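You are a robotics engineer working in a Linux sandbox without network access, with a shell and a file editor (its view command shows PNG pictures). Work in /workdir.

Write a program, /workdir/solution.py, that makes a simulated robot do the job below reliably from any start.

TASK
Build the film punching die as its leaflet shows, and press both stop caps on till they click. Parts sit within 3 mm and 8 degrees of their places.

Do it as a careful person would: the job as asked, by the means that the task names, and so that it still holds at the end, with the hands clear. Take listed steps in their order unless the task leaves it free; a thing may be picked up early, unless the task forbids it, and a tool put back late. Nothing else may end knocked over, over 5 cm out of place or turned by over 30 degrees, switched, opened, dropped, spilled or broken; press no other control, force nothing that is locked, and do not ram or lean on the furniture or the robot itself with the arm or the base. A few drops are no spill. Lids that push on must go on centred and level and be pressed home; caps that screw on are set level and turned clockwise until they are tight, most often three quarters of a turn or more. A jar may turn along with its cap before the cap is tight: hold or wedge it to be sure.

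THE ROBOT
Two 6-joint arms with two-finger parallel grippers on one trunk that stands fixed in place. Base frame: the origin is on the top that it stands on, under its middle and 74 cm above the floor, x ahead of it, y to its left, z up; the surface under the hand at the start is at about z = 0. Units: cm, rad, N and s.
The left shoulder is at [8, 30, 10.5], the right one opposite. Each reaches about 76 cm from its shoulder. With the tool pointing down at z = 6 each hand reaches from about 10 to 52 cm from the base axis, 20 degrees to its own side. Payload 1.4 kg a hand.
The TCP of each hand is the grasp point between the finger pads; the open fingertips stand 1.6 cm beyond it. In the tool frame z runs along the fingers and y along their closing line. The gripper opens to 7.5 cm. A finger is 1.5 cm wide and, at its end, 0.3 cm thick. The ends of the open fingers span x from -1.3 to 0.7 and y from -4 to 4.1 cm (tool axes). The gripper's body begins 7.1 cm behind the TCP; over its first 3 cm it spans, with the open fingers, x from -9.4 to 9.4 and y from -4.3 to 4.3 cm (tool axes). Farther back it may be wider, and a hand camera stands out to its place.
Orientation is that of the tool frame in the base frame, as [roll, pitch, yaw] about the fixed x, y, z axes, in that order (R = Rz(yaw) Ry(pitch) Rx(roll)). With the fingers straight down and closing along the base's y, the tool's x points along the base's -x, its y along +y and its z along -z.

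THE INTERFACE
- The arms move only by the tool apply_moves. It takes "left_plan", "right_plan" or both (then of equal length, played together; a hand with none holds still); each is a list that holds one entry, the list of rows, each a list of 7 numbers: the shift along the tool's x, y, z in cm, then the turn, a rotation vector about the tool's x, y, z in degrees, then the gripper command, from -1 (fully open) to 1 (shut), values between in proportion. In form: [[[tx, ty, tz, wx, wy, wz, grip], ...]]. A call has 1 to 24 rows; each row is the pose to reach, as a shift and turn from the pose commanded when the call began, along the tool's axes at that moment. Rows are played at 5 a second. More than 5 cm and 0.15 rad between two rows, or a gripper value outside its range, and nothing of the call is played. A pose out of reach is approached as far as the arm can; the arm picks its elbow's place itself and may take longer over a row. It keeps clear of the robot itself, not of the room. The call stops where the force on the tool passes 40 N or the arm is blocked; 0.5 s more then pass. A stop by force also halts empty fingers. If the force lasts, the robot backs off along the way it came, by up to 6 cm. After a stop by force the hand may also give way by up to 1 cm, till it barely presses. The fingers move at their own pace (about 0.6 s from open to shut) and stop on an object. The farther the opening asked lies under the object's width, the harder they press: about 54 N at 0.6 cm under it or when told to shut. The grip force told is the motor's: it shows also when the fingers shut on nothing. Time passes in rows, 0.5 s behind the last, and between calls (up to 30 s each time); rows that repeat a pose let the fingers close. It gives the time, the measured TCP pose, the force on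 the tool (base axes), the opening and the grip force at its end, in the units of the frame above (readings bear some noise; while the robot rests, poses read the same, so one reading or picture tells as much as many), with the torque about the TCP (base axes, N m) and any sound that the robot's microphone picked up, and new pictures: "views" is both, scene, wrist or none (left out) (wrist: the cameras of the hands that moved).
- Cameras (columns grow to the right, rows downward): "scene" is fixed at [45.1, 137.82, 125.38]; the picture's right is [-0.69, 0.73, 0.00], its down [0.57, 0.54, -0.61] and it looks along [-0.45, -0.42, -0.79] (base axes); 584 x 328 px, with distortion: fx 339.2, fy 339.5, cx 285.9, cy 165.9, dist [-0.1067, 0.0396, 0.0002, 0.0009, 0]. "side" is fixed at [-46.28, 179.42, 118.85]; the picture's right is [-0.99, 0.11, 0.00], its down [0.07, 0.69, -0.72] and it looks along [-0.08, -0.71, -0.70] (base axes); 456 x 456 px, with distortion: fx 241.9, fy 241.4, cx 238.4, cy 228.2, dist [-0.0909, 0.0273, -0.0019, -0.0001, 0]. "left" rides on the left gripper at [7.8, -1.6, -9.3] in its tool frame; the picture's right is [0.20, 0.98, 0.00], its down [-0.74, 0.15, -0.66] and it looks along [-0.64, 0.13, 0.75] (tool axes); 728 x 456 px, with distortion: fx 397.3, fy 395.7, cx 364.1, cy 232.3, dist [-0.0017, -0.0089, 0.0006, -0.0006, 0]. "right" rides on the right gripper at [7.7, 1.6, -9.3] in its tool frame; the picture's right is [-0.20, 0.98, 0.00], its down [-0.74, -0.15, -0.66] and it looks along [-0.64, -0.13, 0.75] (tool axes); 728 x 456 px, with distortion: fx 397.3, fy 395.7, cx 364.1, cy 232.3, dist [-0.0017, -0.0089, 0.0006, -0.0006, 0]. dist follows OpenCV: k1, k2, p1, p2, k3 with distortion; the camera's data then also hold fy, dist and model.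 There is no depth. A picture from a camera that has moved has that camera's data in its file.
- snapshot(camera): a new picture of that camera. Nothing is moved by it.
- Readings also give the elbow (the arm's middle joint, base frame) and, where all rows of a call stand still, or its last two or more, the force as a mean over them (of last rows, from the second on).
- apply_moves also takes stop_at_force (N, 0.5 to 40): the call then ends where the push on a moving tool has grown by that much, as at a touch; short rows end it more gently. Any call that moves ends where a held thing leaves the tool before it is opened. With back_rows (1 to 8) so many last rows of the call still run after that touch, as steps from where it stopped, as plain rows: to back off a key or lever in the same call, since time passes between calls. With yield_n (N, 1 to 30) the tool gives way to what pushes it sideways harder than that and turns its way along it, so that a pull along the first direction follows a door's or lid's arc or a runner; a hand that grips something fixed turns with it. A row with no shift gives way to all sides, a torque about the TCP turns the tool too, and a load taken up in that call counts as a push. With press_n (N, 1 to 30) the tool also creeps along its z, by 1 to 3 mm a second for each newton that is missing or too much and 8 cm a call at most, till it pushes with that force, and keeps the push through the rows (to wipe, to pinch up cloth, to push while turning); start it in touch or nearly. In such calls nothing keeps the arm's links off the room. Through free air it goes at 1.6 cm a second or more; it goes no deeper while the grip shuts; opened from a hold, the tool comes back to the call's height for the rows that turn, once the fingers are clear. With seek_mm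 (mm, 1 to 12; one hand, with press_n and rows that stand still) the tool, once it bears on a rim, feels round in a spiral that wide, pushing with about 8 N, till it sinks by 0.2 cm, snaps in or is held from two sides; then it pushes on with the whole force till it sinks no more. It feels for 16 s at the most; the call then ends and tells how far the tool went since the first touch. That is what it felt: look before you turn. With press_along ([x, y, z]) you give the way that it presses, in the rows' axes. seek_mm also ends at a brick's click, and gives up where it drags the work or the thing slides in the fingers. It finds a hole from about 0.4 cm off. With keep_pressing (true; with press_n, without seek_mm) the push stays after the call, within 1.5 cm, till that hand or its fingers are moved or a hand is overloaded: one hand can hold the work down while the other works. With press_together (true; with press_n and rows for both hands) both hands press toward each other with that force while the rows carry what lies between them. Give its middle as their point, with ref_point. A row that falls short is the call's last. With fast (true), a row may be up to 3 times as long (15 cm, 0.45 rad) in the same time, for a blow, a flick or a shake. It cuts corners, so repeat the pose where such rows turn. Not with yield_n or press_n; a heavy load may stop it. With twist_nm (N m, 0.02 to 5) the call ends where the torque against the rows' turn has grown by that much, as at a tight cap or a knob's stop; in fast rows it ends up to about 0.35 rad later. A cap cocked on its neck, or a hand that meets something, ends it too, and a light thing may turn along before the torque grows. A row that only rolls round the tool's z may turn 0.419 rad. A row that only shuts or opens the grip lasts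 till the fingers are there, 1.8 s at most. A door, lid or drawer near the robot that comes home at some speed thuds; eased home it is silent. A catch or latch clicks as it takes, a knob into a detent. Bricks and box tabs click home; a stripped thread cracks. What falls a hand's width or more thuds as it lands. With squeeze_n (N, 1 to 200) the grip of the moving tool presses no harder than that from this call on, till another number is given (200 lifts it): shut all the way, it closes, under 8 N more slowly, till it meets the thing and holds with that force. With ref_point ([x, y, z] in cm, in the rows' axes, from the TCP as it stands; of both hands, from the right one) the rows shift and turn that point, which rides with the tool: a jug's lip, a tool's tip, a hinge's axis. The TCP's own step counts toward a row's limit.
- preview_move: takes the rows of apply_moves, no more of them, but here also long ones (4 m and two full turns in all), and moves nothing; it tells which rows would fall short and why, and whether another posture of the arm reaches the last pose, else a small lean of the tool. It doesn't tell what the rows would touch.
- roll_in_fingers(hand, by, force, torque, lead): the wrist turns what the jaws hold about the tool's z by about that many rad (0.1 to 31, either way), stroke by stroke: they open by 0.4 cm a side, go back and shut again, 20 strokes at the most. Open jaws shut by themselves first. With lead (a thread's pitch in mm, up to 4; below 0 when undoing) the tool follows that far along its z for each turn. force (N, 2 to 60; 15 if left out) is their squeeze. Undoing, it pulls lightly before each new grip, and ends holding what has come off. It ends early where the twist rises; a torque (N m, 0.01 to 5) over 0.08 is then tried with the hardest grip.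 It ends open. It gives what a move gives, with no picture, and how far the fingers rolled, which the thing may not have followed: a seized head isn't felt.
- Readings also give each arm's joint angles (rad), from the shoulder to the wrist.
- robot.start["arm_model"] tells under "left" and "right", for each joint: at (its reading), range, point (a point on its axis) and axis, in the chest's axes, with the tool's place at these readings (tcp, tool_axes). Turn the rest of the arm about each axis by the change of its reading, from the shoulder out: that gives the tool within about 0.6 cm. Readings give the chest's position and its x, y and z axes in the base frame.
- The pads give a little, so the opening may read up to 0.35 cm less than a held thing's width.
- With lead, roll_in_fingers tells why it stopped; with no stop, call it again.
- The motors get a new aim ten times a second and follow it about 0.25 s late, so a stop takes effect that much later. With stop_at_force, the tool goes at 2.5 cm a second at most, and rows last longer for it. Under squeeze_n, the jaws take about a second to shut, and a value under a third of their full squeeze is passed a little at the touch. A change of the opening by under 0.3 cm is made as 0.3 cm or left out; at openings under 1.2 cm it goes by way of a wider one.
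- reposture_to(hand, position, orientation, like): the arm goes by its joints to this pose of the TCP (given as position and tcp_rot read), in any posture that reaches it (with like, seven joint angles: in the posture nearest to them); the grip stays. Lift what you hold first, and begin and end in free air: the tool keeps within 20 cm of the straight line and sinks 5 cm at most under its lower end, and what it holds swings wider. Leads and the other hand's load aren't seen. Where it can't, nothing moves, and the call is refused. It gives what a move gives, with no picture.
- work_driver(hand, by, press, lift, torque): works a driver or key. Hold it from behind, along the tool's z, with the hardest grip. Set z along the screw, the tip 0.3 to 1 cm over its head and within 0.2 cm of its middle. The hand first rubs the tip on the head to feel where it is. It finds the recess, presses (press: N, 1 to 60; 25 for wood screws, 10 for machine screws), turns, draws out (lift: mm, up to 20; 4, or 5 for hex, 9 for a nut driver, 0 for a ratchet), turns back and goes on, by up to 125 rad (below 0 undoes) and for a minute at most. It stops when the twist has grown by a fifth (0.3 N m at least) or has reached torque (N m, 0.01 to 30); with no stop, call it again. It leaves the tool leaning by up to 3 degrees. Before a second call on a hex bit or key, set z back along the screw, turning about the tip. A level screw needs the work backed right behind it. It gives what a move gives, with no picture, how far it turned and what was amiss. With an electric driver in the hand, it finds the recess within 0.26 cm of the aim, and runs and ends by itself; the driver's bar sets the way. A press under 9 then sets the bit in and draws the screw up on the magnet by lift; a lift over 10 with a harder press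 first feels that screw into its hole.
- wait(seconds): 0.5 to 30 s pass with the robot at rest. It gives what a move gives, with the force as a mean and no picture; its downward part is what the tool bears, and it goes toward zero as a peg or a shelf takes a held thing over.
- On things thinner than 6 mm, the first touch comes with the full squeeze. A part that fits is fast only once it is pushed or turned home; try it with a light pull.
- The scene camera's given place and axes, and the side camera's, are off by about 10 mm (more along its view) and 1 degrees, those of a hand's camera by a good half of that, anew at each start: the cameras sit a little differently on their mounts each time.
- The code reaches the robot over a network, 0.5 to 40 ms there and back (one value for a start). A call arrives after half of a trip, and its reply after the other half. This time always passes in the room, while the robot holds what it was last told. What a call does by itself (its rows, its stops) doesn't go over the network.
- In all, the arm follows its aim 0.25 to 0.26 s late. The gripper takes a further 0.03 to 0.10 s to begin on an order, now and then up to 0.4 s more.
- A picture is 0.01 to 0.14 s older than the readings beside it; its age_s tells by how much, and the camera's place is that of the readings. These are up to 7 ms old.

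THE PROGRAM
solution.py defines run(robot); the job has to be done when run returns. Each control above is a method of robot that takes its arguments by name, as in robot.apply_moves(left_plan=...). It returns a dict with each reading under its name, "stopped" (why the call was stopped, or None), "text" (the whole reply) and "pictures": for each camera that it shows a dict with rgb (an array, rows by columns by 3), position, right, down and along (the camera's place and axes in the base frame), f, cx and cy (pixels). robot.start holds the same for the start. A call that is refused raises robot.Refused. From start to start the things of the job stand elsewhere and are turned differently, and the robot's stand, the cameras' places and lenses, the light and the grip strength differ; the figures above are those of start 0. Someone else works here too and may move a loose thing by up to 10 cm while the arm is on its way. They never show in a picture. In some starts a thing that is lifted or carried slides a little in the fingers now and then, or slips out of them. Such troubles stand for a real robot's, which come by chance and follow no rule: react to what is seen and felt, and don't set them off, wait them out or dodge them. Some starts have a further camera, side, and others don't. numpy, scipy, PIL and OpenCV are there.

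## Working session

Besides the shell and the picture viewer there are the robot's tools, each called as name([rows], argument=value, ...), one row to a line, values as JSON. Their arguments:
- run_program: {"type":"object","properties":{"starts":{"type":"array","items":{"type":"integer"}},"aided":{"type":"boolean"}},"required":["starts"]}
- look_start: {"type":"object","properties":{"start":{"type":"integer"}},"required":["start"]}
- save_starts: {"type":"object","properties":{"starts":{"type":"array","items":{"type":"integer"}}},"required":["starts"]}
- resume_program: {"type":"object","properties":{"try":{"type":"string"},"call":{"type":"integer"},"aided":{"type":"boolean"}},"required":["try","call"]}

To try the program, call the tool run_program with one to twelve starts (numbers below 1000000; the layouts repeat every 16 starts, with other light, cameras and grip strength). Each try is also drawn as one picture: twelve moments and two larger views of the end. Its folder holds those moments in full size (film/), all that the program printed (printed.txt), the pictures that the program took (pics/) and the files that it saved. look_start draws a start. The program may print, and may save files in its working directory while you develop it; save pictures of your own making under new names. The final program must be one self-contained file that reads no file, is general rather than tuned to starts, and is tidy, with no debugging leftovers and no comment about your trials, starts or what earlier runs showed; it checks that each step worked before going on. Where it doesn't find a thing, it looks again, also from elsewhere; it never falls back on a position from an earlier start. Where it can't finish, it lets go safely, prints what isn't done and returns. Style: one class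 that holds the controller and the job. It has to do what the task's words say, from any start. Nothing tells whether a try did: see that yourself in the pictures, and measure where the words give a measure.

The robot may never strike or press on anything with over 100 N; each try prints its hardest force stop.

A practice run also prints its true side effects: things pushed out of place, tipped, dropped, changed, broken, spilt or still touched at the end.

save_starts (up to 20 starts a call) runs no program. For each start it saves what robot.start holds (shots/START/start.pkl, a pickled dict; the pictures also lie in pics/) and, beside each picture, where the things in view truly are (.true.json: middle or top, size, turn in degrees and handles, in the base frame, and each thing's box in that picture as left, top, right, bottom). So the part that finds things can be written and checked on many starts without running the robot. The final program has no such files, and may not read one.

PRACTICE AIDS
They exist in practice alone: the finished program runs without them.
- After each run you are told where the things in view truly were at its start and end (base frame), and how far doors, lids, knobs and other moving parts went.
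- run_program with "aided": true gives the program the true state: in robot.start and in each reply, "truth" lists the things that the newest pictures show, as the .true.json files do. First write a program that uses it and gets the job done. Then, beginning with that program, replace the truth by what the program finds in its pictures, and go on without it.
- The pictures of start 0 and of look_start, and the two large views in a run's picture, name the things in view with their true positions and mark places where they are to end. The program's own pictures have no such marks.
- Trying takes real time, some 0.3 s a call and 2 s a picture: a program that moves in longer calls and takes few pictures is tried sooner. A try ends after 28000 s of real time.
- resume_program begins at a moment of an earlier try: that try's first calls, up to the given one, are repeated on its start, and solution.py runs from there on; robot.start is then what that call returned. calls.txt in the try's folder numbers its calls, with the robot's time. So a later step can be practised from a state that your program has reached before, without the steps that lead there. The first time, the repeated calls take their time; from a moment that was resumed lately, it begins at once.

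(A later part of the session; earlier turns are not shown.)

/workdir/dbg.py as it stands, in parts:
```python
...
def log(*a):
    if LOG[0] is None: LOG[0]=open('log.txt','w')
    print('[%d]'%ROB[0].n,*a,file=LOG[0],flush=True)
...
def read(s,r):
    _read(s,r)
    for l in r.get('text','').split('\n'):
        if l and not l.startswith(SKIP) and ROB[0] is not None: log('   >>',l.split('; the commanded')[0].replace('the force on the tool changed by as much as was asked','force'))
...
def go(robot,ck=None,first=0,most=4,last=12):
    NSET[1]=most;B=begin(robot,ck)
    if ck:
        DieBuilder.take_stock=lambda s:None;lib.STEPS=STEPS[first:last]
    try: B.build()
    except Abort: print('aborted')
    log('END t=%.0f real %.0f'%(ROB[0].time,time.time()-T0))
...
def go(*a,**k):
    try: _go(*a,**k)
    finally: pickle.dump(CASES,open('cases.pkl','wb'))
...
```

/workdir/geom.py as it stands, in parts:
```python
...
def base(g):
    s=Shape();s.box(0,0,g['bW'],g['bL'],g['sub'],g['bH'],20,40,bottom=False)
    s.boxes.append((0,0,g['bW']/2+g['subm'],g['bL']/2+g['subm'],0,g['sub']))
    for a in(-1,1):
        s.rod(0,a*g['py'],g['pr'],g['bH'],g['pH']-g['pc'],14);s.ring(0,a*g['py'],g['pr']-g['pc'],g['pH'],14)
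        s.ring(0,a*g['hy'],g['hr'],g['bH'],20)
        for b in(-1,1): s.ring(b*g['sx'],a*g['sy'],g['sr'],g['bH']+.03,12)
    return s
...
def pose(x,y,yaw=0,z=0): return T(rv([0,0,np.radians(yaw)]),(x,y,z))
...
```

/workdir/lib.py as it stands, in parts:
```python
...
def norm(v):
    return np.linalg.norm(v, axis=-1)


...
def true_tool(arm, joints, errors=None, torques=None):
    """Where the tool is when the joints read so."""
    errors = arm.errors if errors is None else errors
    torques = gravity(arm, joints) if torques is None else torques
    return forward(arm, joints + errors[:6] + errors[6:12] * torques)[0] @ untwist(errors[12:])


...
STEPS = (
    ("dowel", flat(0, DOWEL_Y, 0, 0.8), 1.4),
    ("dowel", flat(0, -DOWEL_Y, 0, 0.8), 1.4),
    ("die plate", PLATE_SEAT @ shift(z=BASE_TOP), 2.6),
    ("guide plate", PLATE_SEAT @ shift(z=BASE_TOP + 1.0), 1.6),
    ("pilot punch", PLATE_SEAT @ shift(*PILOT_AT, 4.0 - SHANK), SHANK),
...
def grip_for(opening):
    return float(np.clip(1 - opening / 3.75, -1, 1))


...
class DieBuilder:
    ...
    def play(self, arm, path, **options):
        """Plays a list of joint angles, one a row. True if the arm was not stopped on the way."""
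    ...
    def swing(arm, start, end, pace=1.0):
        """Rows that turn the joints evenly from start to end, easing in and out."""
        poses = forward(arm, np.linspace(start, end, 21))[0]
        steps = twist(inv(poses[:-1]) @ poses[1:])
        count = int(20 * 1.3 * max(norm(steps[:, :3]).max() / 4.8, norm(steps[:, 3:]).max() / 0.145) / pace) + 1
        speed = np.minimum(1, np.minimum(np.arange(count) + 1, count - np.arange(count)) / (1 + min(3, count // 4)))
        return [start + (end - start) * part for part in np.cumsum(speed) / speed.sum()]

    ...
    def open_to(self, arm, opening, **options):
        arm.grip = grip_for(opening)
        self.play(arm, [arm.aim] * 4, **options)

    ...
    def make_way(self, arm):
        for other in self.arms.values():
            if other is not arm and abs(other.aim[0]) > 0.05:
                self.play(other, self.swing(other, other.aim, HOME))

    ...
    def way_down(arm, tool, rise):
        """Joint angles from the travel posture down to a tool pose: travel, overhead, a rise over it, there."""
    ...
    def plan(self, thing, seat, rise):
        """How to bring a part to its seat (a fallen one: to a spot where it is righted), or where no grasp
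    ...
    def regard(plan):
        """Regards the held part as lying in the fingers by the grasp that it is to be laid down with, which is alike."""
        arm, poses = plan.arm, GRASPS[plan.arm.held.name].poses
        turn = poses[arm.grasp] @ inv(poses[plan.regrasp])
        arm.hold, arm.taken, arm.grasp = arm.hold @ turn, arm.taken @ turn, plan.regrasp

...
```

```bash
cd /workdir; cat src/a_head.py src/d_grasps.py src/e_control.py
```

```text
"""Builds the film punching die: dowels, die plate, guide plate, punches, springs, top plate, caps.

All measuring is done with the hand cameras, by fitting the edges of part models to the pictures.
The same fits calibrate the arms, whose readings are some degrees off. Units: cm, rad, N.
"""
import re
from itertools import product
from types import SimpleNamespace as Bag

import cv2
import numpy as np
from numpy.linalg import inv
from scipy.optimize import least_squares
from scipy.spatial import ConvexHull
from scipy.spatial.transform import Rotation

HANDS = ("left", "right")
UP = np.array([0.0, 0.0, 1.0])
DEG = np.pi / 180


# ---------------------------------------------------------------- frames

def frame(turn=(0, 0, 0), place=(0, 0, 0)):
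    """A 4 x 4 pose from a rotation vector or matrix and a position."""
    pose = np.eye(4)
    turn = np.asarray(turn, float)
    pose[:3, :3] = turn if turn.ndim == 2 else cv2.Rodrigues(turn)[0]
    pose[:3, 3] = place
    return pose


def flat(x, y, yaw=0.0, z=0.0):
    return frame((0, 0, yaw), (x, y, z))


def shift(x=0.0, y=0.0, z=0.0):
    return frame(place=(x, y, z))


def carry(pose, points):
    return np.asarray(points) @ pose[:3, :3].T + pose[:3, 3]


def turn_of(matrix):
    return Rotation.from_matrix(matrix.reshape(-1, 3, 3)).as_rotvec().reshape(matrix.shape[:-1])


def twist(pose):
    """Position and rotation vector of one pose or of many."""
    return np.concatenate([pose[..., :3, 3], turn_of(pose[..., :3, :3])], -1)


def untwist(x):
    return frame(x[3:], x[:3])


def yaw_of(pose):
    return np.arctan2(pose[1, 0], pose[0, 0])


def norm(v):
    return np.linalg.norm(v, axis=-1)


def unit(v):
    return v / (norm(v)[..., None] + 1e-12)


# ---------------------------------------------------------------- grasps and seats

DOWN = frame((0, np.pi, 0))
OVER_PARTS = 4.7
# How far the hand leans about its closing line, the camera's side down. A fallen part is taken with the
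# other side as far down as it goes, and set down a quarter turn further.
PITCHES = (0.0, 0.17, -0.17, 0.35, -0.35, 0.55, -0.55, -0.7)
RIGHTING_PITCH = -0.62


def grasps_of(name, height, squeeze=200, push=0, middle=0.0):
    """All ways to take a part from above, with the fingertips at a height over its foot. A lying one is
    taken by its ends only where it has come to rest against something."""
    kind = KINDS[name]
    size = np.ptp(kind.outline, axis=0)
    long, lying = size[0] > 7, kind.then == kind.part
    yaws = np.arange(0, 360, 180 if long or lying else 90 if kind.turns else 15) * DEG
    pitches, ahead = (PITCHES[:5] + (RIGHTING_PITCH,), -0.45) if kind.then else (PITCHES, 0.6)
    ways = list(product(yaws, pitches, (0, -2.5, 2.5) if long else (0,)))
    yaw, pitch, slide = np.array(ways + list(product((np.pi / 2, -np.pi / 2), PITCHES[:3], (0, 0.45))) * lying).T
    endwise = np.abs(np.sin(yaw)) > 0.9
    poses = np.array([flat(x, 0, y, height + 0.75 * abs(np.sin(p))) @ shift(s + ahead * np.tan(p)) @ frame((0, -p, 0)) @ DOWN @ shift(z=-TOUCH)
                      for x, y, p, s in zip(middle * ~endwise, yaw, pitch, slide)])
    apart = (yaw[:, None] - yaw) * kind.turns / (2 * np.pi)
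    alike = (pitch[:, None] == pitch) & (slide[:, None] == slide) & (np.abs(apart - np.rint(apart)) < 1e-6)
    costs = np.abs(pitch) * (3 + 3 * (pitch > 0) * (not long)) + 2.5 * (pitch < RIGHTING_PITCH) + 0.4 * np.abs(slide) + 4 * lying * endwise
    return Bag(poses=poses, widths=np.where(endwise, *size), costs=costs, alike=alike, pitches=pitch, leans=np.abs(pitch),
               righting=(yaw == 0) & (pitch == RIGHTING_PITCH), height=height, squeeze=squeeze, push=push)


def righted(kind):
    """The pose of a fallen part that has been turned a quarter back. A low one is left leaning, to keep the camera off the bench."""
    lean = 10 * DEG if KINDS[kind.then].tall < 3.1 else 0
    pose = KINDS[kind.then].own @ inv(kind.own) @ frame((0, lean, 0))
    return shift(z=-carry(pose, kind.shape.corners)[:, 2].min()) @ pose


# For each part: the height of the fingertips over its foot, the squeeze, the push that takes it home, and where along x it is taken.
GRASPS = {name: grasps_of(name, *how) for name, *how in (
    ("dowel", RACK_TOP + 0.25, 200, 20), ("die plate", 0.15, 200, 12), ("guide plate", 0.15, 200, 12),
    ("pilot punch", SHANK + 0.35, 200, 12), ("square punch", SHANK + 0.35, 200, 12), ("window punch", SHANK + 0.35, 200, 12),
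    ("spring", 1.8, 20, 10), ("top plate", 0.15, 200, 10), ("cap", 0.3, 40, 20),
    ("lying dowel", 0.1), ("lying spring", 0.4, 20), ("lying cap", 0.35, 40, 0, -0.5),
    ("lying pilot punch", 0.15, 200, 0, 0.45), ("lying square punch", 0.15, 200, 0, 0.45),
    ("lying window punch", 0.6, 200, 0, 0.45), ("edgewise window punch", 0.6, 200, 0, 0.45),
    ("upturned cap", 0.3, 40), ("upturned pilot punch", 0.3), ("upturned square punch", 0.3), ("upturned window punch", 0.3))}
HOVERS = grasps_of("spring", 0)
PLATE_SEAT = flat(0, 0, -np.pi / 2)
# The leaflet's steps: the part, its seat in the base's frame, and how far over the seat it meets its guide.
STEPS = (
    ("dowel", flat(0, DOWEL_Y, 0, 0.8), 1.4),
    ("dowel", flat(0, -DOWEL_Y, 0, 0.8), 1.4),
    ("die plate", PLATE_SEAT @ shift(z=BASE_TOP), 2.6),
    ("guide plate", PLATE_SEAT @ shift(z=BASE_TOP + 1.0), 1.6),
    ("pilot punch", PLATE_SEAT @ shift(*PILOT_AT, 4.0 - SHANK), SHANK),
    ("square punch", PLATE_SEAT @ shift(*SQUARE_AT, 4.0 - SHANK), SHANK),
    ("window punch", PLATE_SEAT @ shift(*WINDOW_AT, 4.0 - SHANK), SHANK),
    ("spring", flat(0, PILLAR_Y, 0, BASE_TOP), PILLAR_TOP - BASE_TOP),
    ("spring", flat(0, -PILLAR_Y, 0, BASE_TOP), PILLAR_TOP - BASE_TOP),
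    ("top plate", PLATE_SEAT @ shift(z=6.0), PILLAR_TOP - 6.0),
    ("cap", flat(0, PILLAR_Y, 0, 7.3), PILLAR_TOP - 7.3),
    ("cap", flat(0, -PILLAR_Y, 0, 7.3), PILLAR_TOP - 7.3),
)
PARTS = [name for name, _, _ in STEPS]


# ---------------------------------------------------------------- the controller and the job

HOME = np.array([0.0, -0.3, 1.62, 1.44, 1.57, 0.0])
TRAVEL = np.array([-0.1, 1.7, 1.44, 1.57])
# Views from above: the side that the camera looks to, and the arm's heading (inward is positive).
SWEEP = ((1, -0.2), (1, 0.4), (1, 0.85), (-1, 1.15), (-1, 0.6), (-1, 0.0))
OUTER_SWEEP = ((-1, -0.6), (-1, -1.2), (1, -1.5), (1, -0.85))
# How far each search for a part shifts the stations' headings.
VEERS = (0, 0, 0.25, -0.25, 0)
# How a dropped plate may lie: its roll, its pitch and the height of what is under its lowest edge.
LEANS = ([(roll, 0, 0) for roll in (0.3, -0.3, 0.55, -0.55, 0.85, -0.85)] + [(0, pitch, 0) for pitch in (0.2, -0.2, 0.4, -0.4)]
         + [(roll, pitch, z) for z in (2.5, 5.5) for roll, pitch in ((0, 0), (0.35, 0), (-0.35, 0), (0, 0.25), (0, -0.25))] + [(0, 0, 8.5)])
MARKS = ("base", "rack", "die plate", "guide plate", "top plate")
TIGHT = ("dowel", "cap")
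GOOD_FIT, FAIR_FIT = 0.75, 0.55
ROUNDS, TAPS = 18, 14
REGRASP_COST = 4.0
MOST_FORCE = 39


def overhead(side, heading):
    return HOME + (heading, 0, 0, 0, -0.43 * side, 1.9 * side)


def grip_for(opening):
    return float(np.clip(1 - opening / 3.75, -1, 1))


def caught(off):
    """About how likely a guide's lead-in is to catch a part that comes down so far off its middle."""
    return np.exp(-0.5 * np.square(norm(off[..., :2]) / 0.1))


def rim_of(outline):
    """Points along an outline and in its middle, just over the bench."""
    rim = np.c_[outline, np.full(len(outline), 0.3)]
    return np.vstack([np.linspace(a, b, 1 + int(norm(b - a)), endpoint=False) for a, b in zip(rim, np.roll(rim, 1, 0))] + [[(0, 0, 0.3)]])


def least_fit(thing):
    """The share of its edges that a picture has to show. The long sides of a plate also fit where it is shifted lengthwise."""
    return {"top plate": 0.8, "guide plate": 0.7, "die plate": 0.62}.get(thing.name, FAIR_FIT - 0.1 * bool(thing.kind.then))


def nearest_alike(name, pose, to):
    """Of the poses in which a thing looks the same, the one turned most like another."""
    turned = yaw_of(inv(pose) @ to)
    step = 2 * np.pi / KINDS[name].turns if KINDS[name].turns else 1e-9
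    return pose @ flat(0, 0, np.rint(turned / step) * step)


class Setback(Exception):
    """Something went amiss that a new attempt may mend."""


class DieBuilder:
    def __init__(self, robot):
        self.robot = robot
        self.arms = {hand: new_arm(robot.start, hand) for hand in HANDS}
        self.things, self.sightings, self.blanks, self.clicked, self.base = [], [], [], False, None
        self.random, self.whim = np.random.default_rng(0), 0.0
        self.read(robot.start)
        for hand, arm in self.arms.items():
            arm.hand, arm.aim, arm.grip, arm.held, arm.bench, arm.stations = hand, arm.joints, -1.0, None, None, {}
            arm.is_down = False
            arm.view = new_view(robot.start["pictures"][hand])
            arm.mount = inv(forward(arm, arm.joints)[0]) @ arm.view.given

    # ------------------------------------------------------------ moving

    def read(self, reply):
        self.reply = reply
        for sound in re.findall(r"snap|click|pop", " ".join(re.findall(r"heard.*", reply.get("text", "")))):
            self.clicked = sound != "pop"
        for hand, arm in self.arms.items():
            if hand + "_position" in reply:
                pose = frame(Rotation.from_euler("xyz", reply[hand + "_tcp_rot"]).as_matrix(), reply[hand + "_position"])
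                arm.joints = inverse(arm, pose, np.array(reply[hand + "_joint angles"])[JOINTS], arm.low - 0.1, arm.high + 0.1)[0]
                arm.opening, arm.force = reply[hand + "_gripper_width"], np.array(reply[hand + "_ft_force"])

    @staticmethod
    def rows(arm, path, grip):
        steps = twist(inv(forward(arm, arm.aim)[0]) @ forward(arm, np.array(path))[0])
        for before, turn in zip(steps[:, 3:], steps[1:, 3:]):
            turn -= 2 * np.pi * unit(turn) * (norm(turn - before) > np.pi)
        return {arm.hand + "_plan": [[[*map(float, step[:3]), *map(float, step[3:] / DEG), grip] for step in steps]]}

    def play(self, arm, path, **options):
        """Plays a list of joint angles, one a row. True if the arm was not stopped on the way."""
        for first in range(0, len(path), 24):
            part = path[first:first + 24]
            self.read(self.robot.apply_moves(**self.rows(arm, part, arm.grip), views="none", **options))
            stopped = self.reply["stopped"] or "out of reach" in self.reply["text"]
            arm.aim = arm.joints if stopped else part[-1]
            if arm.held and arm.opening < arm.width - 0.4:
                thing, arm.held = arm.held, None
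                thing.state, thing.pose = "lost", self.tool(arm) @ arm.hold
                raise Setback(f"the {thing.kind.part} slipped out of the fingers")
            if stopped:
                return False
        return True

    @staticmethod
    def swing(arm, start, end, pace=1.0):
        """Rows that turn the joints evenly from start to end, easing in and out."""
        poses = forward(arm, np.linspace(start, end, 21))[0]
        steps = twist(inv(poses[:-1]) @ poses[1:])
        count = int(20 * 1.3 * max(norm(steps[:, :3]).max() / 4.8, norm(steps[:, 3:]).max() / 0.145) / pace) + 1
        speed = np.minimum(1, np.minimum(np.arange(count) + 1, count - np.arange(count)) / (1 + min(3, count // 4)))
        return [start + (end - start) * part for part in np.cumsum(speed) / speed.sum()]

    @staticmethod
    def line(arm, start, end, step=1.5):
        """Rows that take the tool straight from start to end."""
        first, last = forward(arm, np.array([start, end]))[0]
        whole = twist(inv(first) @ last)
        parts = np.linspace(0, 1, int(max(norm(whole[:3]) / step, norm(whole[3:]) / 0.08)) + 2)[1:]
        poses = np.array([first @ untwist(whole * part) for part in parts])
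        return list(inverse(arm, poses, start + np.outer(parts, end - start), arm.low - 0.1, arm.high + 0.1)[0])

    def open_to(self, arm, opening, **options):
        arm.grip = grip_for(opening)
        self.play(arm, [arm.aim] * 4, **options)

    def tool(self, arm):
        return true_tool(arm, arm.joints)

    def move(self, arm, tool, step=1.0, **options):
        """Moves straight to a tool pose, allowing for how far the arm now rests from its aim."""
        aim = np.clip(arm.aim + joints_for(arm, tool, arm.joints)[0] - arm.joints, arm.low + 0.005, arm.high - 0.005)
        return self.play(arm, self.line(arm, arm.aim, aim, step) + [aim], **options)

    def settle(self, arm, tool, within=0.08, tries=3):
        """Moves warily to a tool pose and corrects till the readings agree with it. Friction may pass
        for a touch, so a hand that stays far off gets two firmer tries."""
        for k in range(tries + 2):
            self.move(arm, tool, 0.5, stop_at_force=15 if k < tries else 22)
            off = twist(inv(self.tool(arm)) @ tool)
            if norm(off[:3]) < within and norm(off[3:]) < within / 8 or k >= tries - 1 and norm(off[:3]) < 0.9:
                return
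        raise Setback("the hand does not get to its place")

    def press(self, arm, tool, force, slack=0.35):
        """Pushes down to a tool pose with a force. The joints' friction may pass for a touch, so it pushes again till the
        hand gets no further, and somewhat harder while the hand is more than the slack too high. True if it met something."""
        most = min(force + 10, MOST_FORCE)
        for _ in range(6):
            before, deep = self.tool(arm)[2, 3], shift(z=-1 - force / 4) @ tool
            if self.move(arm, deep, max(0.2, (before - deep[2, 3]) / 21), stop_at_force=force) or self.clicked:
                break
            if before - self.tool(arm)[2, 3] < 0.12:
                if self.tool(arm)[2, 3] < tool[2, 3] + slack or force >= most:
                    break
                force = min(force + 5, most)
        met = "force" in (self.reply["stopped"] or "")
        self.relax(arm)
        return met

    def relax(self, arm):
        """Takes off the pressure that is left where the aim lies far beyond the hand."""
        if norm(np.subtract(*forward(arm, np.array([arm.aim, arm.joints]))[0][:, :3, 3])) > 1.5:
            self.play(arm, self.line(arm, arm.aim, arm.joints))

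    def lift(self, arm, rise):
        """Rises straight up."""
        tool = shift(z=rise) @ self.tool(arm)
        aim = np.clip(joints_for(arm, shift(z=0.4) @ tool, arm.joints)[0], arm.low + 0.005, arm.high - 0.005)
        path = self.line(arm, arm.aim, arm.joints) + self.line(arm, arm.joints, aim, 0.6) + [aim]
        if self.play(arm, path) and self.tool(arm)[2, 3] < tool[2, 3] - 0.2:
            self.move(arm, tool, 0.6)

    def make_way(self, arm):
        for other in self.arms.values():
            if other is not arm and abs(other.aim[0]) > 0.05:
                self.play(other, self.swing(other, other.aim, HOME))

    def come_down(self, arm, tool, rise):
        """From the travel posture to a rise over a tool pose."""
        self.make_way(arm)
        travel, overhead, near, _ = self.way_down(arm, tool, rise)
        arm.is_down = True
        if not self.play(arm, self.swing(arm, arm.aim, travel) + self.swing(arm, travel, overhead, 0.7) + self.swing(arm, overhead, near, 0.4) + [near]):
            raise Setback("the arm was stopped on its way")
        self.move(arm, shift(z=rise) @ tool)

    def go_up(self, arm, rise=0.0):
        """Straight up by a rise, and on to the travel posture."""
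        if arm.is_down:
            travel, overhead, _, _ = self.way_down(arm, self.tool(arm), rise)
            if rise and self.tool(arm)[2, 3] < 14:
                self.lift(arm, rise)
            arm.is_down = not self.play(arm, self.swing(arm, arm.aim, overhead, 0.4) + self.swing(arm, overhead, travel, 0.7))

    # ------------------------------------------------------------ looking

    def look(self, arm):
        """A picture of the resting hand's camera, with the place that the calibration gives it."""
        view = new_view(self.robot.snapshot(camera=arm.hand)["pictures"][arm.hand])
        view.hand, view.joints, view.opening, view.labels = arm.hand, arm.joints, arm.opening, None
        view.riders = [(hand_shape(arm.opening + 0.6 * bool(arm.held)), np.eye(4))] + ([(arm.held.kind.shape, arm.hold)] if arm.held else [])
        self.settle_view(view)
        return view

    def settle_view(self, view):
        view.tool = true_tool(self.arms[view.hand], view.joints)
        view.camera = view.tool @ self.arms[view.hand].mount

    def labelled(self, view):
        if view.labels is None:
            arm = self.arms[view.hand]
            view.labels = colour_labels(view, arm.bench, [(shape, inv(arm.mount) @ pose) for shape, pose in view.riders])
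        return view, view.camera

    def sight(self, view, movers, without=()):
        """What fit takes: these shapes in a view, with the hand and the other things in front of them."""
        riders = view.riders[:1] if any(t.state == "held" for t in without) else view.riders
        blockers = [(shape, view.tool @ pose) for shape, pose in riders]
        blockers += [(t.kind.shape, t.pose) for t in self.things if t.state not in ("held", "lost") and all(t is not other for other in without)
                     and min(norm(t.pose[:2, 3] - pose[:2, 3]) for _, pose in movers) < 22]
        return view, view.camera, movers, blockers

    def fit_thing(self, view, name, pose, spread, without=()):
        found = fit([self.sight(view, [(KINDS[name].shape, pose)], without)], pose, np.array(spread))
        found.pose = found.move @ pose
        return found

    def named(self, name, state=None):
        return [t for t in self.things if t.kind.part == name and state in (None, t.state)]

    def add_thing(self, name, pose, state="loose"):
        self.things.append(Bag(name=name, kind=KINDS[name], pose=pose, state=state, mark=Bag(pose=pose), on=None, set_down=False, troubles=0))
        return self.things[-1]

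    def note_sighting(self, view, thing, found):
        self.sightings.append(new_sighting(self.arms[view.hand], view, view.camera, thing.mark, found.pose, found.info))

    def recalibrate(self):
        """Fits the arms and marks anew; what sits on the base or the rack goes along with it."""
        calibrate(self.arms, self.sightings)
        for thing in self.things:
            if thing.name in MARKS and thing.state in ("fixed", "loose") and thing.mark:
                for rider in self.things:
                    if rider.on is thing:
                        rider.pose = thing.mark.pose @ inv(thing.pose) @ rider.pose
                thing.pose = thing.mark.pose

    # ------------------------------------------------------------ the survey

    def sweep(self, arm, stations, first=True):
        """Pictures from above. The first ones are kept, and show the fingers open and shut in turn."""
        views = []
        for k, station in enumerate(stations):
            self.make_way(arm)
            arm.grip, goal = -1.0 if first and k % 2 == 0 else 1.0, overhead(*station)
            if self.play(arm, self.swing(arm, arm.aim, goal) + [goal] * 2):
                views.append(self.look(arm))
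                views[-1].older = arm.stations.get(station)
                if first:
                    arm.stations[station] = views[-1]
        return views

    def find_mount(self, arm, views):
        """Finds where the camera sits on the hand from the outline of the fingers, open and shut."""
        mount = inv(forward(arm, views[0].joints)[0]) @ views[0].given
        sights = []
        for group in ([v for v in views if v.opening > 5], [v for v in views if v.opening < 5]):
            mean = Bag(lens=group[0].lens, rgb=np.mean([v.rgb for v in group], 0))
            sights.append((mean, mount, [(finger_outline(np.mean([v.opening for v in group])), np.eye(4))], []))
        best = max((fit(sights, mount, np.array([0.7] * 3 + [0.6 * DEG] * 3), seed) for seed in range(3)), key=lambda found: found.share)
        arm.mount, arm.bench = inv(best.move) @ mount, bench_colour(views)

    def spot_mark(self, view, name):
        """The best fit of a large thing to a view, if it is a good one. A plate that was dropped may lie on something, or aslant."""
        kind, grid = KINDS[name], new_grid((0, view.camera[1, 3] - 36), (60, view.camera[1, 3] + 36), 0.4)
        patches = [(score, x, y, yaw, z) for z, glare in [(0, 0.55)] + [(0, 0), (3, 0), (6, 0)] * bool(self.base)
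                   for score, x, y, yaw in find_outline(colour_map([self.labelled(view)], kind.colour, grid, kind.top + z, glare),
                                                        grid, kind.outline, kind.turns, 2, 0.85 if self.base else 1.05)]
        for stage in ([(patch, (0, 0, patch[4])) for patch in patches], product(sorted(patches)[-2:], LEANS * bool(self.base))):
            fits = []
            for ((_, x, y, yaw, z), (roll, pitch, floor)), flip in product(stage, (0, np.pi)[:3 - kind.turns]):
                start = Bag(kind=kind, pose=flat(x, y, yaw + flip, z) @ frame((roll, pitch, 0)))
                self.slide_to(view, start, floor + z - carry(start.pose, kind.shape.corners)[:, 2].min())
                fits.append(self.fit_thing(view, name, start.pose, (0.5, 0.5, 1.2, 0.07, 0.06, 0.04), self.things))
            fits = [found for found in fits if found.share > GOOD_FIT + 0.03 and found.count > 90 and (not self.base or self.is_borne(kind, found.pose))]
            if fits:
                return max(fits, key=lambda found: found.share)
        return None

    def is_borne(self, kind, pose):
        """Whether a plate at a pose has the bench or a known thing under it, unlike one that a leaflet shows."""
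        return (-1.5 < carry(pose, kind.shape.corners)[:, 2].min() < 1.5 and self.over_clutter(pose[:3, 3]) > -5
                or pose[2, 3] > 0 and self.clearance(pose[None, :3, 3] * (1, 1, 0), None) < 2)

    def spot_marks(self, views, names=MARKS):
        """Seeks large things in each view by itself."""
        for view in views:
            self.settle_view(view)
        spotted = [(self.spot_mark(view, name), view, name) for view, name in product(views, names)]
        for found, view, name in sorted((spot for spot in spotted if spot[0]), key=lambda spot: -spot[0].share):
            present = [t for t in self.things if t.state != "lost"]
            thing = next((t for t in present if t.name == name), None)
            pose = nearest_alike(name, found.pose, thing.pose if thing else np.eye(4))
            if any(t is not thing and t.name in MARKS and t.state == "loose" and norm(t.pose[:2, 3] - pose[:2, 3]) < 2.5 for t in present):
                continue
            if not thing and self.base and (pose[2, 3] > 0.8 or pose[2, 2] < np.cos(5 * DEG)):
                self.add_thing(name, pose).mark = None
                continue
            thing = thing or self.add_thing(name, flat(*pose[:2, 3], yaw_of(pose)), "fixed" if name in MARKS[:2] else "loose")
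            if thing.mark and (not self.base or norm(pose[:3, 3] - thing.pose[:3, 3]) < 1.5):
                self.note_sighting(view, thing, self.fit_thing(view, name, pose, (0.05, 0.05, 0.1, 0.005, 0.005, 0.005), self.things))

    def measure_marks(self, view, slack=1.0):
        """Notes where a view shows the large things whose places are known."""
        for thing in self.things:
            if thing.name in MARKS and thing.state in ("fixed", "loose") and thing.mark and norm(thing.pose[:2, 3] - view.camera[:2, 3]) < 45:
                found = self.fit_thing(view, thing.name, thing.pose, slack * np.array([0.3, 0.3, 0.3, 0.012, 0.012, 0.012]), [thing])
                if found.share > GOOD_FIT and found.count > 70:
                    self.note_sighting(view, thing, found)

    def bench_beyond(self, arm, station, views):
        """Whether the views show bench under and beyond the place of the hand at a station."""
        place = forward(arm, overhead(*station))[0][:2, 3]
        place = place + 7 * unit(place - arm.points[0, :2])
        return colour_map([self.labelled(v) for v in views], "bench", new_grid(place - 6, place + 6, 0.5), 0).mean() > 0

    def survey(self, veer):
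        """Looks over the bench with both hands and calibrates them on what they see."""
        views = {}
        for arm in self.arms.values():
            self.play(arm, self.swing(arm, arm.aim, HOME))
        for hand, arm in self.arms.items():
            views[hand] = self.sweep(arm, [(side, min(heading + veer, 1.15)) for side, heading in SWEEP])
            if arm.bench is None:
                self.find_mount(arm, views[hand])
            self.spot_marks(views[hand])
        for hand, arm in self.arms.items():
            if any(np.sign(arm.points[0, 1]) * base.pose[1, 3] > 15 for base in self.named("base")):
                for station in OUTER_SWEEP:
                    if not self.bench_beyond(arm, station, views[hand]):
                        break
                    views[hand] += self.sweep(arm, [station])
                self.spot_marks(views[hand][len(SWEEP):])
        views = sum(views.values(), [])
        if self.sightings:
            self.recalibrate()
            self.sightings = []
            for view in views:
                self.settle_view(view)
                self.measure_marks(view, 1.5)
            self.recalibrate()
        for view in views:
            self.settle_view(view)
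        return views

    # ------------------------------------------------------------ finding the parts

    def candidates(self, name, views):
        """Places where the views show such a part standing free on the bench: (merit, pose)."""
        kind, sights, spotted, out = KINDS[name], [self.labelled(view) for view in views], [], []
        for view, camera in sights:
            grid = new_grid((0, camera[1, 3] - 33), (62, camera[1, 3] + 33), 0.15)
            chart = colour_map([(view, camera)], kind.colour, grid, kind.top)
            spotted += [Bag(view=view, score=score, pose=flat(*place)) for score, *place in find_outline(chart, grid, kind.outline, kind.turns, 6)]
        while spotted:
            best = max(spotted, key=lambda spot: spot.score)
            near = [norm(spot.pose[:2, 3] - best.pose[:2, 3]) < 1.5 for spot in spotted]
            group, spotted = ([spot for spot, close in zip(spotted, near) if close == side] for side in (True, False))
            top = carry(best.pose, [(0, 0, kind.top)])
            watchers = sum(in_sight(view, camera, top, self.sight(view, [(kind.shape, best.pose)])[3])[0]
                           and abs(top[0, 1] - camera[1, 3]) < 31 for view, camera in sights)
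            support = sum(spot.score for spot in group) / max(watchers, len(group))
            grid = new_grid(top[0, :2] - 14, top[0, :2] + 14, 0.4)
            around = carry(best.pose, np.c_[kind.outline + 1.5 * unit(kind.outline), np.zeros(len(kind.outline))])[None, :, :2]
            if support < 0.6 or sample(colour_map(sights, "bench", grid, 0.5), (around - grid.low) / grid.cell).mean() < -0.3:
                continue
            fits = [self.fit_thing(spot.view, name, spot.pose, (0.2, 0.2, 0.3, 0.004, 0.004, 0.08 if kind.turns else 1e-3)) for spot in group]
            weights = [1e-6 + found.count * found.share ** 4 for found in fits]
            place = np.average([found.pose[:2, 3] for found in fits], 0, weights)
            share = np.average([found.share for found in fits], weights=[1 + found.count for found in fits])
            out.append((support / 2 + share, flat(*place, yaw_of(fits[np.argmax(weights)].pose))))
        return out
```

```bash
cd /workdir; W=170 ./lg 039_start251 'fit|>>' | head -40; echo; W=170 ./lg 040_start253 'fit|>>' | head -40; cat e3.py; cat src/f_plan.py
```

```text
[172] STEP 3 guide plate t=0 real 1
[174] PLAN guide plate [12.46  7.73] left cost 2.7 pitch 0.00 grasp 0 0 
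[187] PICKED width 5.59 hold (0.04 0.00 -0.01|0.0 0.0 0.0)
[190]   offset [ 0.03 -0.09  2.49] hold (0.02 0.03 -0.01|-0.0 -0.1 -0.1) TRUE [27.4, 10.5, 6.1] yaw -90.0 tilt 0
[194]   offset [0.03 0.06 2.19] hold (0.02 0.03 -0.02|-0.0 -0.1 -0.1) TRUE [27.6, 10.4, 5.8] yaw -90.0 tilt 0
[198]   offset [-0.06 -0.    1.83] hold (0.02 0.03 -0.01|-0.0 -0.1 -0.1) TRUE [27.5, 10.5, 5.4] yaw -90.0 tilt 0
[200]   press 10 dz -1.55 F [ 1.   1.2 -0.5]
[201]   offset [ 0.01  0.01 -0.  ] hold (0.01 0.03 -0.00|-0.1 0.1 -0.1) TRUE [27.5, 10.5, 3.6] yaw -90.0 tilt 0
[201] ENTERED
[202]   press 12 dz -0.01 F [-0.5  1.4  0.8]
[203]   offset [0.01 0.01 0.  ] hold (0.01 0.03 -0.00|-0.1 0.2 -0.1) TRUE [27.5, 10.5, 3.6] yaw -90.0 tilt 0
[206] HEIGHT guide plate 0.0 TRUE [27.5, 10.5, 3.6] yaw -90.0 tilt 0
[210] END t=306 real 74

[176] STEP 3 guide plate t=0 real 1
[178] PLAN guide plate [20.23 32.11] left cost 5.7 pitch -0.35 grasp 36 36 
[189] PICKED width 5.58 hold (-0.03 -0.00 -0.05|-0.0 0.3 -0.0)
[193]   offset [-0.32 -0.22  2.4 ] hold (-0.03 0.05 -0.08|-0.1 0.4 0.1) TRUE [27.3, 10.7, 5.8] yaw -90.0 tilt 2
[196]   offset [0.2  0.01 2.04] hold (-0.02 0.05 -0.08|-0.1 0.4 0.2) TRUE [27.5, 10.4, 5.6] yaw -90.0 tilt 1
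[199]   offset [0.03 0.01 1.93] hold (-0.03 0.05 -0.09|-0.2 0.5 0.2) TRUE [27.5, 10.6, 5.5] yaw -90.0 tilt 1
[201]   press 10 dz -1.51 F [-0.1 -1.1  0.2]
[202]   offset [ 0.1  -0.01  0.04] hold (-0.03 0.05 -0.10|0.0 -0.1 0.0) TRUE [27.5, 10.5, 3.6] yaw -90.0 tilt 0
[202] ENTERED
[203]   press 12 dz 0.04 F [-0.6  0.4  0.3]
[204]   offset [ 0.09 -0.01  0.04] hold (-0.02 0.05 -0.10|0.1 0.0 0.0) TRUE [27.5, 10.5, 3.6] yaw -90.0 tilt 0
[207] HEIGHT guide plate 0.0 TRUE [27.5, 10.5, 3.6] yaw -90.0 tilt 0
[211] END t=336 real 73
"""recovery test: lets chosen parts go in mid swing"""
from dbg import *
import dbg
def run(robot,steps=None,ck=None,first=0,last=12):
    start=int(os.getcwd().split('start')[-1].split('_')[0]);rnd=np.random.default_rng(start)
    todo=set(steps if steps is not None else [[0,4,7,10],[1,5,8,11],[0,6,7,11],[1,4,5,6]][start%4])
    seat=DieBuilder.seat
    def w(s,plan,st,rise):
        k=[i for i,x in enumerate(STEPS) if x[1] is st][0];A=plan.arm
        if k in todo:
            todo.discard(k);s.regard(plan);s.make_way(A)
            travel,over,_,_=s.way_down(A,s.base.pose@st@inv(A.hold),rise+1.2)
            path=(s.swing(A,A.aim,travel)+s.swing(A,travel,over,.7))[:24];n=rnd.integers(1,max(2,int(len(path)*.6)));path=path[:n+3]
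            rows=s.rows(A,path,1.)
            for r in rows[A.hand+'_plan'][0][n:]: r[6]=grip_for(A.width+1.5)
            log('DROP',A.held.name,'at',true_tool(A,path[-2])[:3,3]);A.is_down=True
            s.read(s.robot.apply_moves(**rows,views='none'));A.aim=A.joints;s.open_to(A,0)
        return seat(s,plan,st,rise)
    DieBuilder.seat=w
    go(robot,ck,first,most=14)

    def missing(self, name):
        return len(self.named(name)) - len(self.named(name, "lost")) < PARTS.count(name)

    def blanks_near(self, place):
        return sum(norm(blank - place[:2]) < 1.5 for blank in self.blanks)

    def find_parts(self, views, leeway=0.0):
        """Adds the missing parts that the views show standing."""
        wanted = list(filter(self.missing, dict.fromkeys(PARTS)))
        self.spot_marks(views, [name for name in wanted if name in MARKS])
        offers = [(merit - 0.15 * self.blanks_near(pose[:, 3]), name, pose) for name in wanted if name not in MARKS for merit, pose in self.candidates(name, views)]
        for merit, name, pose in sorted(offers, key=lambda offer: -offer[0]):
            least = (1.38 if KINDS[name].colour == "pale" else 1.15) - leeway
            if merit > least and self.missing(name) and self.clearance(pose[None, :3, 3] + 0.3 * UP, None) > 0.4:
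                self.add_thing(name, pose)

    def find_changes(self, views):
        """Places on the bench or on a large thing where something lies that was not there at first, the clearest first."""
        grid = new_grid((0, -80), (64, 80), 0.25)
        floors, layers = np.zeros(grid.size[::-1], np.float32), []
        present = [t for t in self.things if t.state not in ("held", "lost")]
        for thing in sorted((t for t in present if t.name in MARKS), key=lambda t: t.pose[2, 3] + t.kind.top):
            paint(grid, floors, thing.kind.outline, thing.pose, float(thing.pose[2, 3] + thing.kind.top))
        for view in (view for view in views if view.older):
            self.settle_view(view.older)
            layers.append((view, news_in(self.labelled(view)[0], self.labelled(view.older)[0])))
            for thing in (t for t in present if t.state == "seated" or t.set_down or t.name not in MARKS):
                pixels, seen = project(view, view.camera, carry(thing.pose, thing.kind.shape.corners))
                if seen.any():
                    hull = cv2.convexHull(np.rint(pixels).astype(np.int32))
                    cv2.polylines(cv2.fillConvexPoly(layers[-1][1], hull, (0, 0)), [hull], True, (0, 0), 9)
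        chart, found = np.zeros_like(floors), []
        for z in np.unique(floors) if layers else ():
            total = sum(from_above(view, view.camera, layer, grid, z + 0.6) for view, layer in layers)
            chart = np.where(floors == z, total[..., 0] / np.maximum(total[..., 1], 1.5), chart)
        chart = cv2.GaussianBlur(chart, (0, 0), 0.6 / grid.cell)
        while chart.max() > 0.2:
            patches = cv2.connectedComponents((chart > chart.max() / 2).astype(np.uint8))[1]
            patch = patches == patches.flat[chart.argmax()]
            row, column = np.argwhere(patch).mean(0)
            place = np.r_[grid.low + grid.cell * np.array([column, row]), np.median(floors[patch])]
            if self.over_clutter(place) > 0:
                found.append((chart.max() / 2 ** self.blanks_near(place), place))
            chart[cv2.dilate(patch.astype(np.uint8), np.ones((9, 9))) > 0] = 0
        return [place for strength, place in sorted(found, key=lambda offer: -offer[0]) if strength > 0.2]

    def map_clutter(self, views):
        """Heights that the things which are not of this job may have: no higher than the lowest
        point through which bench is seen, and no steeper than a leaflet on its stand."""
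        grid = new_grid((-10, -90), (80, 90), 0.5)
        sights = [self.labelled(view) for view in views]

        def bench_through(z):
            seen = sum(from_above(view, camera, (view.labels == 1).astype(np.float32), grid, z) for view, camera in sights)
            return cv2.morphologyEx((seen > 0.8).astype(np.uint8), cv2.MORPH_OPEN, np.ones((2, 2)))

        free = bench_through(0)
        for thing in self.things:
            paint(grid, free, thing.kind.outline + 2.5 * unit(thing.kind.outline), thing.pose, 1)
        free = cv2.morphologyEx(free, cv2.MORPH_CLOSE, np.ones((4, 4)))
        inland = grid.cell * cv2.distanceTransform(1 - free, cv2.DIST_L2, 5)
        grid.heights = np.where(free, -9, np.minimum(1.5 + 2 * inland, 27)).astype(np.float32)
        for z in (9, 7, 5, 3):
            grid.heights[(bench_through(z) > 0) & (grid.heights > z)] = z
        self.clutter = grid

    # ------------------------------------------------------------ planning

    def over_clutter(self, points):
        cells = np.clip(np.rint((points[..., :2] - self.clutter.low) / self.clutter.cell).astype(int), 0, np.array(self.clutter.size) - 1)
        return points[..., 2] - self.clutter.heights[cells[..., 1], cells[..., 0]]

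    def clearance(self, points, without):
        """The least gap between each set of points and the known things."""
        gaps, middle = np.full(points.shape[:-1], 3.0), points.reshape(-1, 3).mean(0)
        for thing in self.things:
            if thing is not without and thing.state not in ("held", "lost") and norm(thing.pose[:2, 3] - middle[:2]) < 28:
                low = points[..., 2] < carry(thing.pose, thing.kind.shape.corners)[:, 2].max() + 0.75
                gaps[low] = np.minimum(gaps[low], gap_to(thing.kind.shape, thing.pose, points[low]))
        return gaps.min(-1)

    def rate(self, arm, thing, grasps, pose, rise, slack, spot, allowed=True, keen=2.0):
        """For each grasp of a part at a pose, the tool's pose and a cost: low where the arm is at ease there and
        a rise higher, the wrist is clear, the fingers have room to open by the slack, and the camera sees the spot."""
        tools, openings = pose @ grasps.poses, np.minimum(grasps.widths + 2 * slack, 7.5)
        costs = np.where(allowed, grasps.costs + np.square(norm(tools[:, :2, 3] - arm.points[0, :2]) / 35), np.inf)
        chosen = np.flatnonzero(costs < np.inf)
        joints, miss = joints_for(arm, np.array([tools[chosen], shift(z=rise) @ tools[chosen]]))
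        margin = np.minimum(joints - arm.low, arm.high - joints).min((0, 2))
        reached = (miss.max(0) < 0.05) & (margin > 0.04)
        costs[chosen] += np.where(reached, 0.1 / np.maximum(margin, 0.04), np.inf)
        chosen = chosen[reached]
        if len(chosen):
            hands = {opening: hand_points(opening) for opening in set(openings)}
            points = np.array([carry(tools[k], hands[openings[k]]) for k in chosen])
            over_bench = points[:, hands[openings[0]][:, 2] < -3, 2].min(-1)
            wrists = forward(arm, joints[0, reached] + arm.errors[:6])[2]
            points = np.concatenate([points, wrists[:, 3, None] + WRIST, wrists[:, 4, None] + WRIST], 1)
            gap = np.minimum(self.clearance(points, thing), 4 * over_bench - 1)
            costs[chosen] += np.where(gap > 0.12, 0.6 / np.maximum(gap, 0.12), np.inf) + np.maximum(0, 2 - self.over_clutter(points).min(-1))
            tall = [t for t in self.things if t is not thing and t.state in ("fixed", "seated") and norm(t.pose[:2, 3] - spot[:2]) < 16]
            ring = spot + np.c_[circle(0, 0, 0.5, 6), np.full(6, 0.1)]
            for k in chosen[costs[chosen] < np.inf] if tall else ():
                eye = (tools[k] @ arm.mount)[:3, 3] + UP * rise / 2
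                costs[k] += keen * np.any([hidden(t.kind.shape, t.pose, eye, ring) for t in tall], 0).mean()
        costs += self.whim * self.random.random(len(costs))
        return Bag(arm=arm, alike=grasps.alike, tools=tools, openings=openings, costs=costs, rises=np.full(len(costs), rise), tried=set(), spot=None, then=None)

    def rate_pick(self, arm, thing, pose):
        """Beside a small part the fingers first feel for the bench, where the hand has room down there."""
        grasps, spot = GRASPS[thing.name], pose[:3, 3] + UP * 0.7 * thing.kind.top
        rated = self.rate(arm, thing, grasps, pose, OVER_PARTS - grasps.height, 0.7, spot, keen=5)
        rated.feels = feels = np.zeros(len(rated.costs), bool)
        if (thing.on or thing).name not in MARKS:
            deep = self.rate(arm, thing, grasps, shift(z=0.15 - grasps.height) @ pose, OVER_PARTS - 0.15, 0.7, spot, keen=5)
            feels |= deep.costs < np.inf
            rated.costs = np.where(feels, deep.costs, rated.costs + 4)
            rated.tools[feels], rated.rises[feels] = deep.tools[feels], deep.rises[feels]
        return rated

    def rate_seat(self, arm, thing, pose, rise):
        """The wrist gives way under a firm push unless the hand is nearly upright."""
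        grasps, spot = GRASPS[thing.name], pose[:3, 3] + UP * (rise if thing.name not in MARKS else 9)
        return self.rate(arm, thing, grasps, pose, rise + 0.8, 0.35, spot, (grasps.leans < 0.4) | (thing.name not in TIGHT))

    def rate_spot(self, arm, thing, spot, righting=False):
        """Rates setting a part down on the bench, as it is or turned a quarter toward upright."""
        grasps, pose = GRASPS[thing.name], spot @ righted(thing.kind) if righting else spot
        rated = self.rate(arm, thing, grasps, pose, OVER_PARTS, 0.7, spot[:3, 3] + UP * 9, grasps.righting | (not righting))
        rated.spot, rated.then = pose, thing.kind.then if righting else thing.name
        return rated

    @staticmethod
    def way_down(arm, tool, rise):
        """Joint angles from the travel posture down to a tool pose: travel, overhead, a rise over it, there."""
        there = joints_for(arm, tool)[0]
        near = joints_for(arm, shift(z=rise) @ tool, there)[0]
        outward = (tool[:3, 3] - arm.points[0]) * (1, 1, 0)
        axis = np.cross(UP, unit(outward))
        place = (tool[:3, 3] + unit(outward) * max(0, 13 - norm(outward))) * (1, 1, 0) + UP * max(15.0, tool[2, 3] + rise + 1.5)
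        joints, miss = joints_for(arm, np.array([frame(frame(-lean * axis)[:3, :3] @ tool[:3, :3], place) for lean in np.arange(0, 0.9, 0.05)]), near)
        overhead = joints[np.argmin(np.maximum(miss, 0.05) + 30 * np.maximum(0, np.maximum(arm.low - joints, joints - arm.high).max(-1) + 0.03))]
        travel = np.r_[min(overhead[0], 1.05), TRAVEL, np.clip(overhead[5], -1.9, 1.9)]
        return [travel, np.clip(overhead, arm.low + 0.03, arm.high - 0.03), near, there]

    def passable(self, rated, k):
        """Whether the arm gets to a grasp without meeting itself; with little room to spare, it costs more."""
        if k in rated.tried:
            return True
        rated.tried.add(k)
        arm, tool = rated.arm, rated.tools[k]
        self.make_way(arm)
        stops = [arm.aim] + self.way_down(arm, tool, rated.rises[k])
        path = [joints for a, b, count in zip(stops, stops[1:], (6, 4, 6, 2)) for joints in np.linspace(a, b, count + 1)[1:]]
        for room, more in ((1.2, 2.5), (0.4, np.inf)):
            around = joints_for(arm, np.array([shift(x, y, -room / 2) @ tool for x, y in circle(0, 0, room, 6)]), stops[-1])[0]
            if "short" not in self.robot.preview_move(**self.rows(arm, path + list(around), grip_for(rated.openings[k])))["text"]:
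                return room > 1
            rated.costs[k] += more
        return False

    def best_pair(self, pairs, checked=True):
        """Of rated picks and places, the cheapest two that one grasp joins."""
        while pairs:
            totals = np.array([np.where(place.alike, pick.costs[:, None] + place.costs, np.inf) for pick, place in pairs])
            which, i, j = np.unravel_index(totals.argmin(), totals.shape)
            pick, place = pairs[which]
            if totals.min() == np.inf:
                break
            if not checked or self.passable(pick, i) and self.passable(place, j):
                return Bag(arm=pick.arm, cost=totals.min(), grasp=i, pick=pick, place=place, regrasp=j)
        return None

    def ways_out(self, thing):
        """Steps that take a part down onto the bench with more room round it, and the less through other things the better."""
        pose, offers = flat(*thing.pose[:2, 3], yaw_of(thing.pose)), []
        rim = carry(pose, rim_of(thing.kind.outline))
        hemmed = self.clearance(rim, thing)
        for x, y in np.vstack([circle(0, 0, length, 12) for length in (2.5, 4, 6, 8)]):
            points = rim + np.linspace(0, 1, 6)[1:, None, None] * (x, y, 0)
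            gaps = np.minimum(self.clearance(points[..., None, :], thing), np.where(self.over_clutter(points) > 0, 3, -1))
            if gaps[-1].min() > hemmed + 0.5:
                offers.append((np.hypot(x, y) / 6 - min(gaps[-1].min(), 2.2) - 3 * min(gaps.min() - min(hemmed, 0.5), 0), shift(x, y) @ pose))
        offers = [(cost + min(self.rate_pick(arm, thing, end).costs.min() for arm in self.arms.values()) / 6, end)
                  for cost, end in sorted(offers, key=lambda offer: offer[0])[:10]]
        return [end[:3, 3] - thing.pose[:3, 3] for cost, end in sorted(offers, key=lambda offer: offer[0])[:4] if cost < np.inf]

    def free_spots(self, thing, righting=False):
        """Poses in which a part can be set down on the bench, with room round it. Righting needs the arm stretched further."""
        base, turns = self.base.pose, 1 if righting else thing.kind.turns
        rim = rim_of(circle(0, 0, 3.0) if righting else thing.kind.outline + 1.0 * unit(thing.kind.outline))
        yaws = np.arange(0, 2 * np.pi / turns, np.pi / 6) if turns else [0.0]
        hands = {min(self.arms.values(), key=lambda arm: norm(arm.points[0, :2] - pose[:2, 3])).hand for pose in (base, thing.pose)}
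        offers = []
        for x in np.arange(14, 47, 2.0):
            for y in base[1, 3] + np.arange(-36, 31, 2.0):
                poses = np.array([flat(x, y, yaw) for yaw in yaws])
                points = np.array([carry(pose, rim) for pose in poses])
                gaps = np.where(self.over_clutter(points).min(-1) > 0, self.clearance(points, thing), -1)
                strain = max(abs(norm(self.arms[hand].points[0, :2] - (x, y)) - (36 if righting else 28)) for hand in hands)
                if gaps.max() > 0.5:
                    offers.append((strain / 6 - gaps.mean(), poses[gaps > 0.5]))
        spots = []
        for _, poses in sorted(offers, key=lambda offer: offer[0]):
            if len(spots) < (10 if righting else 6) and all(norm(poses[0, :2, 3] - other[0, :2, 3]) > 5 for other in spots):
                spots.append(poses)
        return [pose for poses in spots for pose in poses]

    def plan(self, thing, seat, rise):
        """How to bring a part to its seat (a fallen one: to a spot where it is righted), or where no grasp
        does that well, to a spot on the bench from which one does."""
        def pairs_from(pose):
            picks = {hand: self.rate_pick(arm, thing, pose) for hand, arm in self.arms.items()}
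            return [(picks[place.arm.hand], place) for place in places], picks.values()

        places = []
        spots = self.free_spots(thing, True) if thing.kind.then else None
        for arm in self.arms.values():
            rated = [self.rate_seat(arm, thing, seat, rise)] if spots is None else [self.rate_spot(arm, thing, spot, True) for spot in spots]
            places += sorted(rated, key=lambda place: place.costs.min())[:8]
        pairs, picks = pairs_from(thing.pose)
        direct = self.best_pair(pairs)
        if direct and (thing.set_down or thing.on or thing.kind.then
                       or direct.cost < min(pick.costs.min() for pick in picks) + min(place.costs.min() for place in places) + REGRASP_COST):
            return direct
        ways = [Bag(there=[(pick, self.rate_spot(pick.arm, thing, spot)) for pick in picks if pick.costs.min() < np.inf], onward=pairs_from(spot)[0])
                for spot in self.free_spots(thing)]

        def cost(way, checked=False):
            legs = [self.best_pair(pairs, checked) for pairs in (way.there, way.onward)]
            return sum(leg.cost for leg in legs) if all(legs) else np.inf

        while ways:
            way = min(ways, key=cost)
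            hoped = cost(way)
            if not hoped < (direct.cost + REGRASP_COST / 2 if direct else np.inf):
                break
            if cost(way, True) <= hoped:
                return self.best_pair(way.there)
        return direct
```

```bash
cd /workdir; cat > e8.py <<'EOF'
"""recovery test: lets plates go on the way to the base"""
from dbg import *
import dbg
def run(robot,steps=(2,3,9),ck=None,first=0,last=12):
    start=int(os.getcwd().split('start')[-1].split('_')[0]);rnd=np.random.default_rng(start)
    todo=set(steps)
    seat=DieBuilder.seat
    def w(s,plan,st,rise):
        k=[i for i,x in enumerate(STEPS) if x[1] is st][0];A=plan.arm
        if k in todo:
            todo.discard(k);s.regard(plan);s.make_way(A)
            travel,over,near,_=s.way_down(A,s.base.pose@st@inv(A.hold),rise+1.2)
            path=s.swing(A,A.aim,travel)+s.swing(A,travel,over,.7)+s.swing(A,over,near,.4)
            d=np.array([norm((true_tool(A,q)@A.hold)[:2,3]-s.base.pose[:2,3]) for q in path])
            want=rnd.uniform(1.5,10);n=int(np.argmax(d<want))
            A.is_down=True
            if n>3: s.play(A,path[:n-3])
            path=path[max(n-3,0):n+4];m=min(n,3)
            rows=s.rows(A,path,1.)
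            for r in rows[A.hand+'_plan'][0][max(m-1,0):]: r[6]=grip_for(A.width+1.5)
            log('DROP',A.held.name,'at',(true_tool(A,path[m])@A.hold)[:3,3],'base',s.base.pose[:2,3])
            s.read(s.robot.apply_moves(**rows,views='none'));A.aim=A.joints
            oc=s.come_down
            def cd(*a):
                del s.come_down;s.open_to(A,0);return oc(*a)
            s.come_down=cd
        return seat(s,plan,st,rise)
    DieBuilder.seat=w
    go(robot,ck,first,most=14,last=last)
EOF
cat > solution.py <<'EOF'
import sys; sys.path.insert(0,'/workdir')
from e8 import run
EOF
rm -rf runs/0[0-2]*/calls.pkl runs/0[0-2]*/pics runs/0[0-2]*/ov runs/03[0-3]*/calls.pkl runs/03[0-3]*/pics runs/03[0-3]*/ov; df -h . | tail -1
```

```text
/dev/vda        252G   49G   33G  60% /
```

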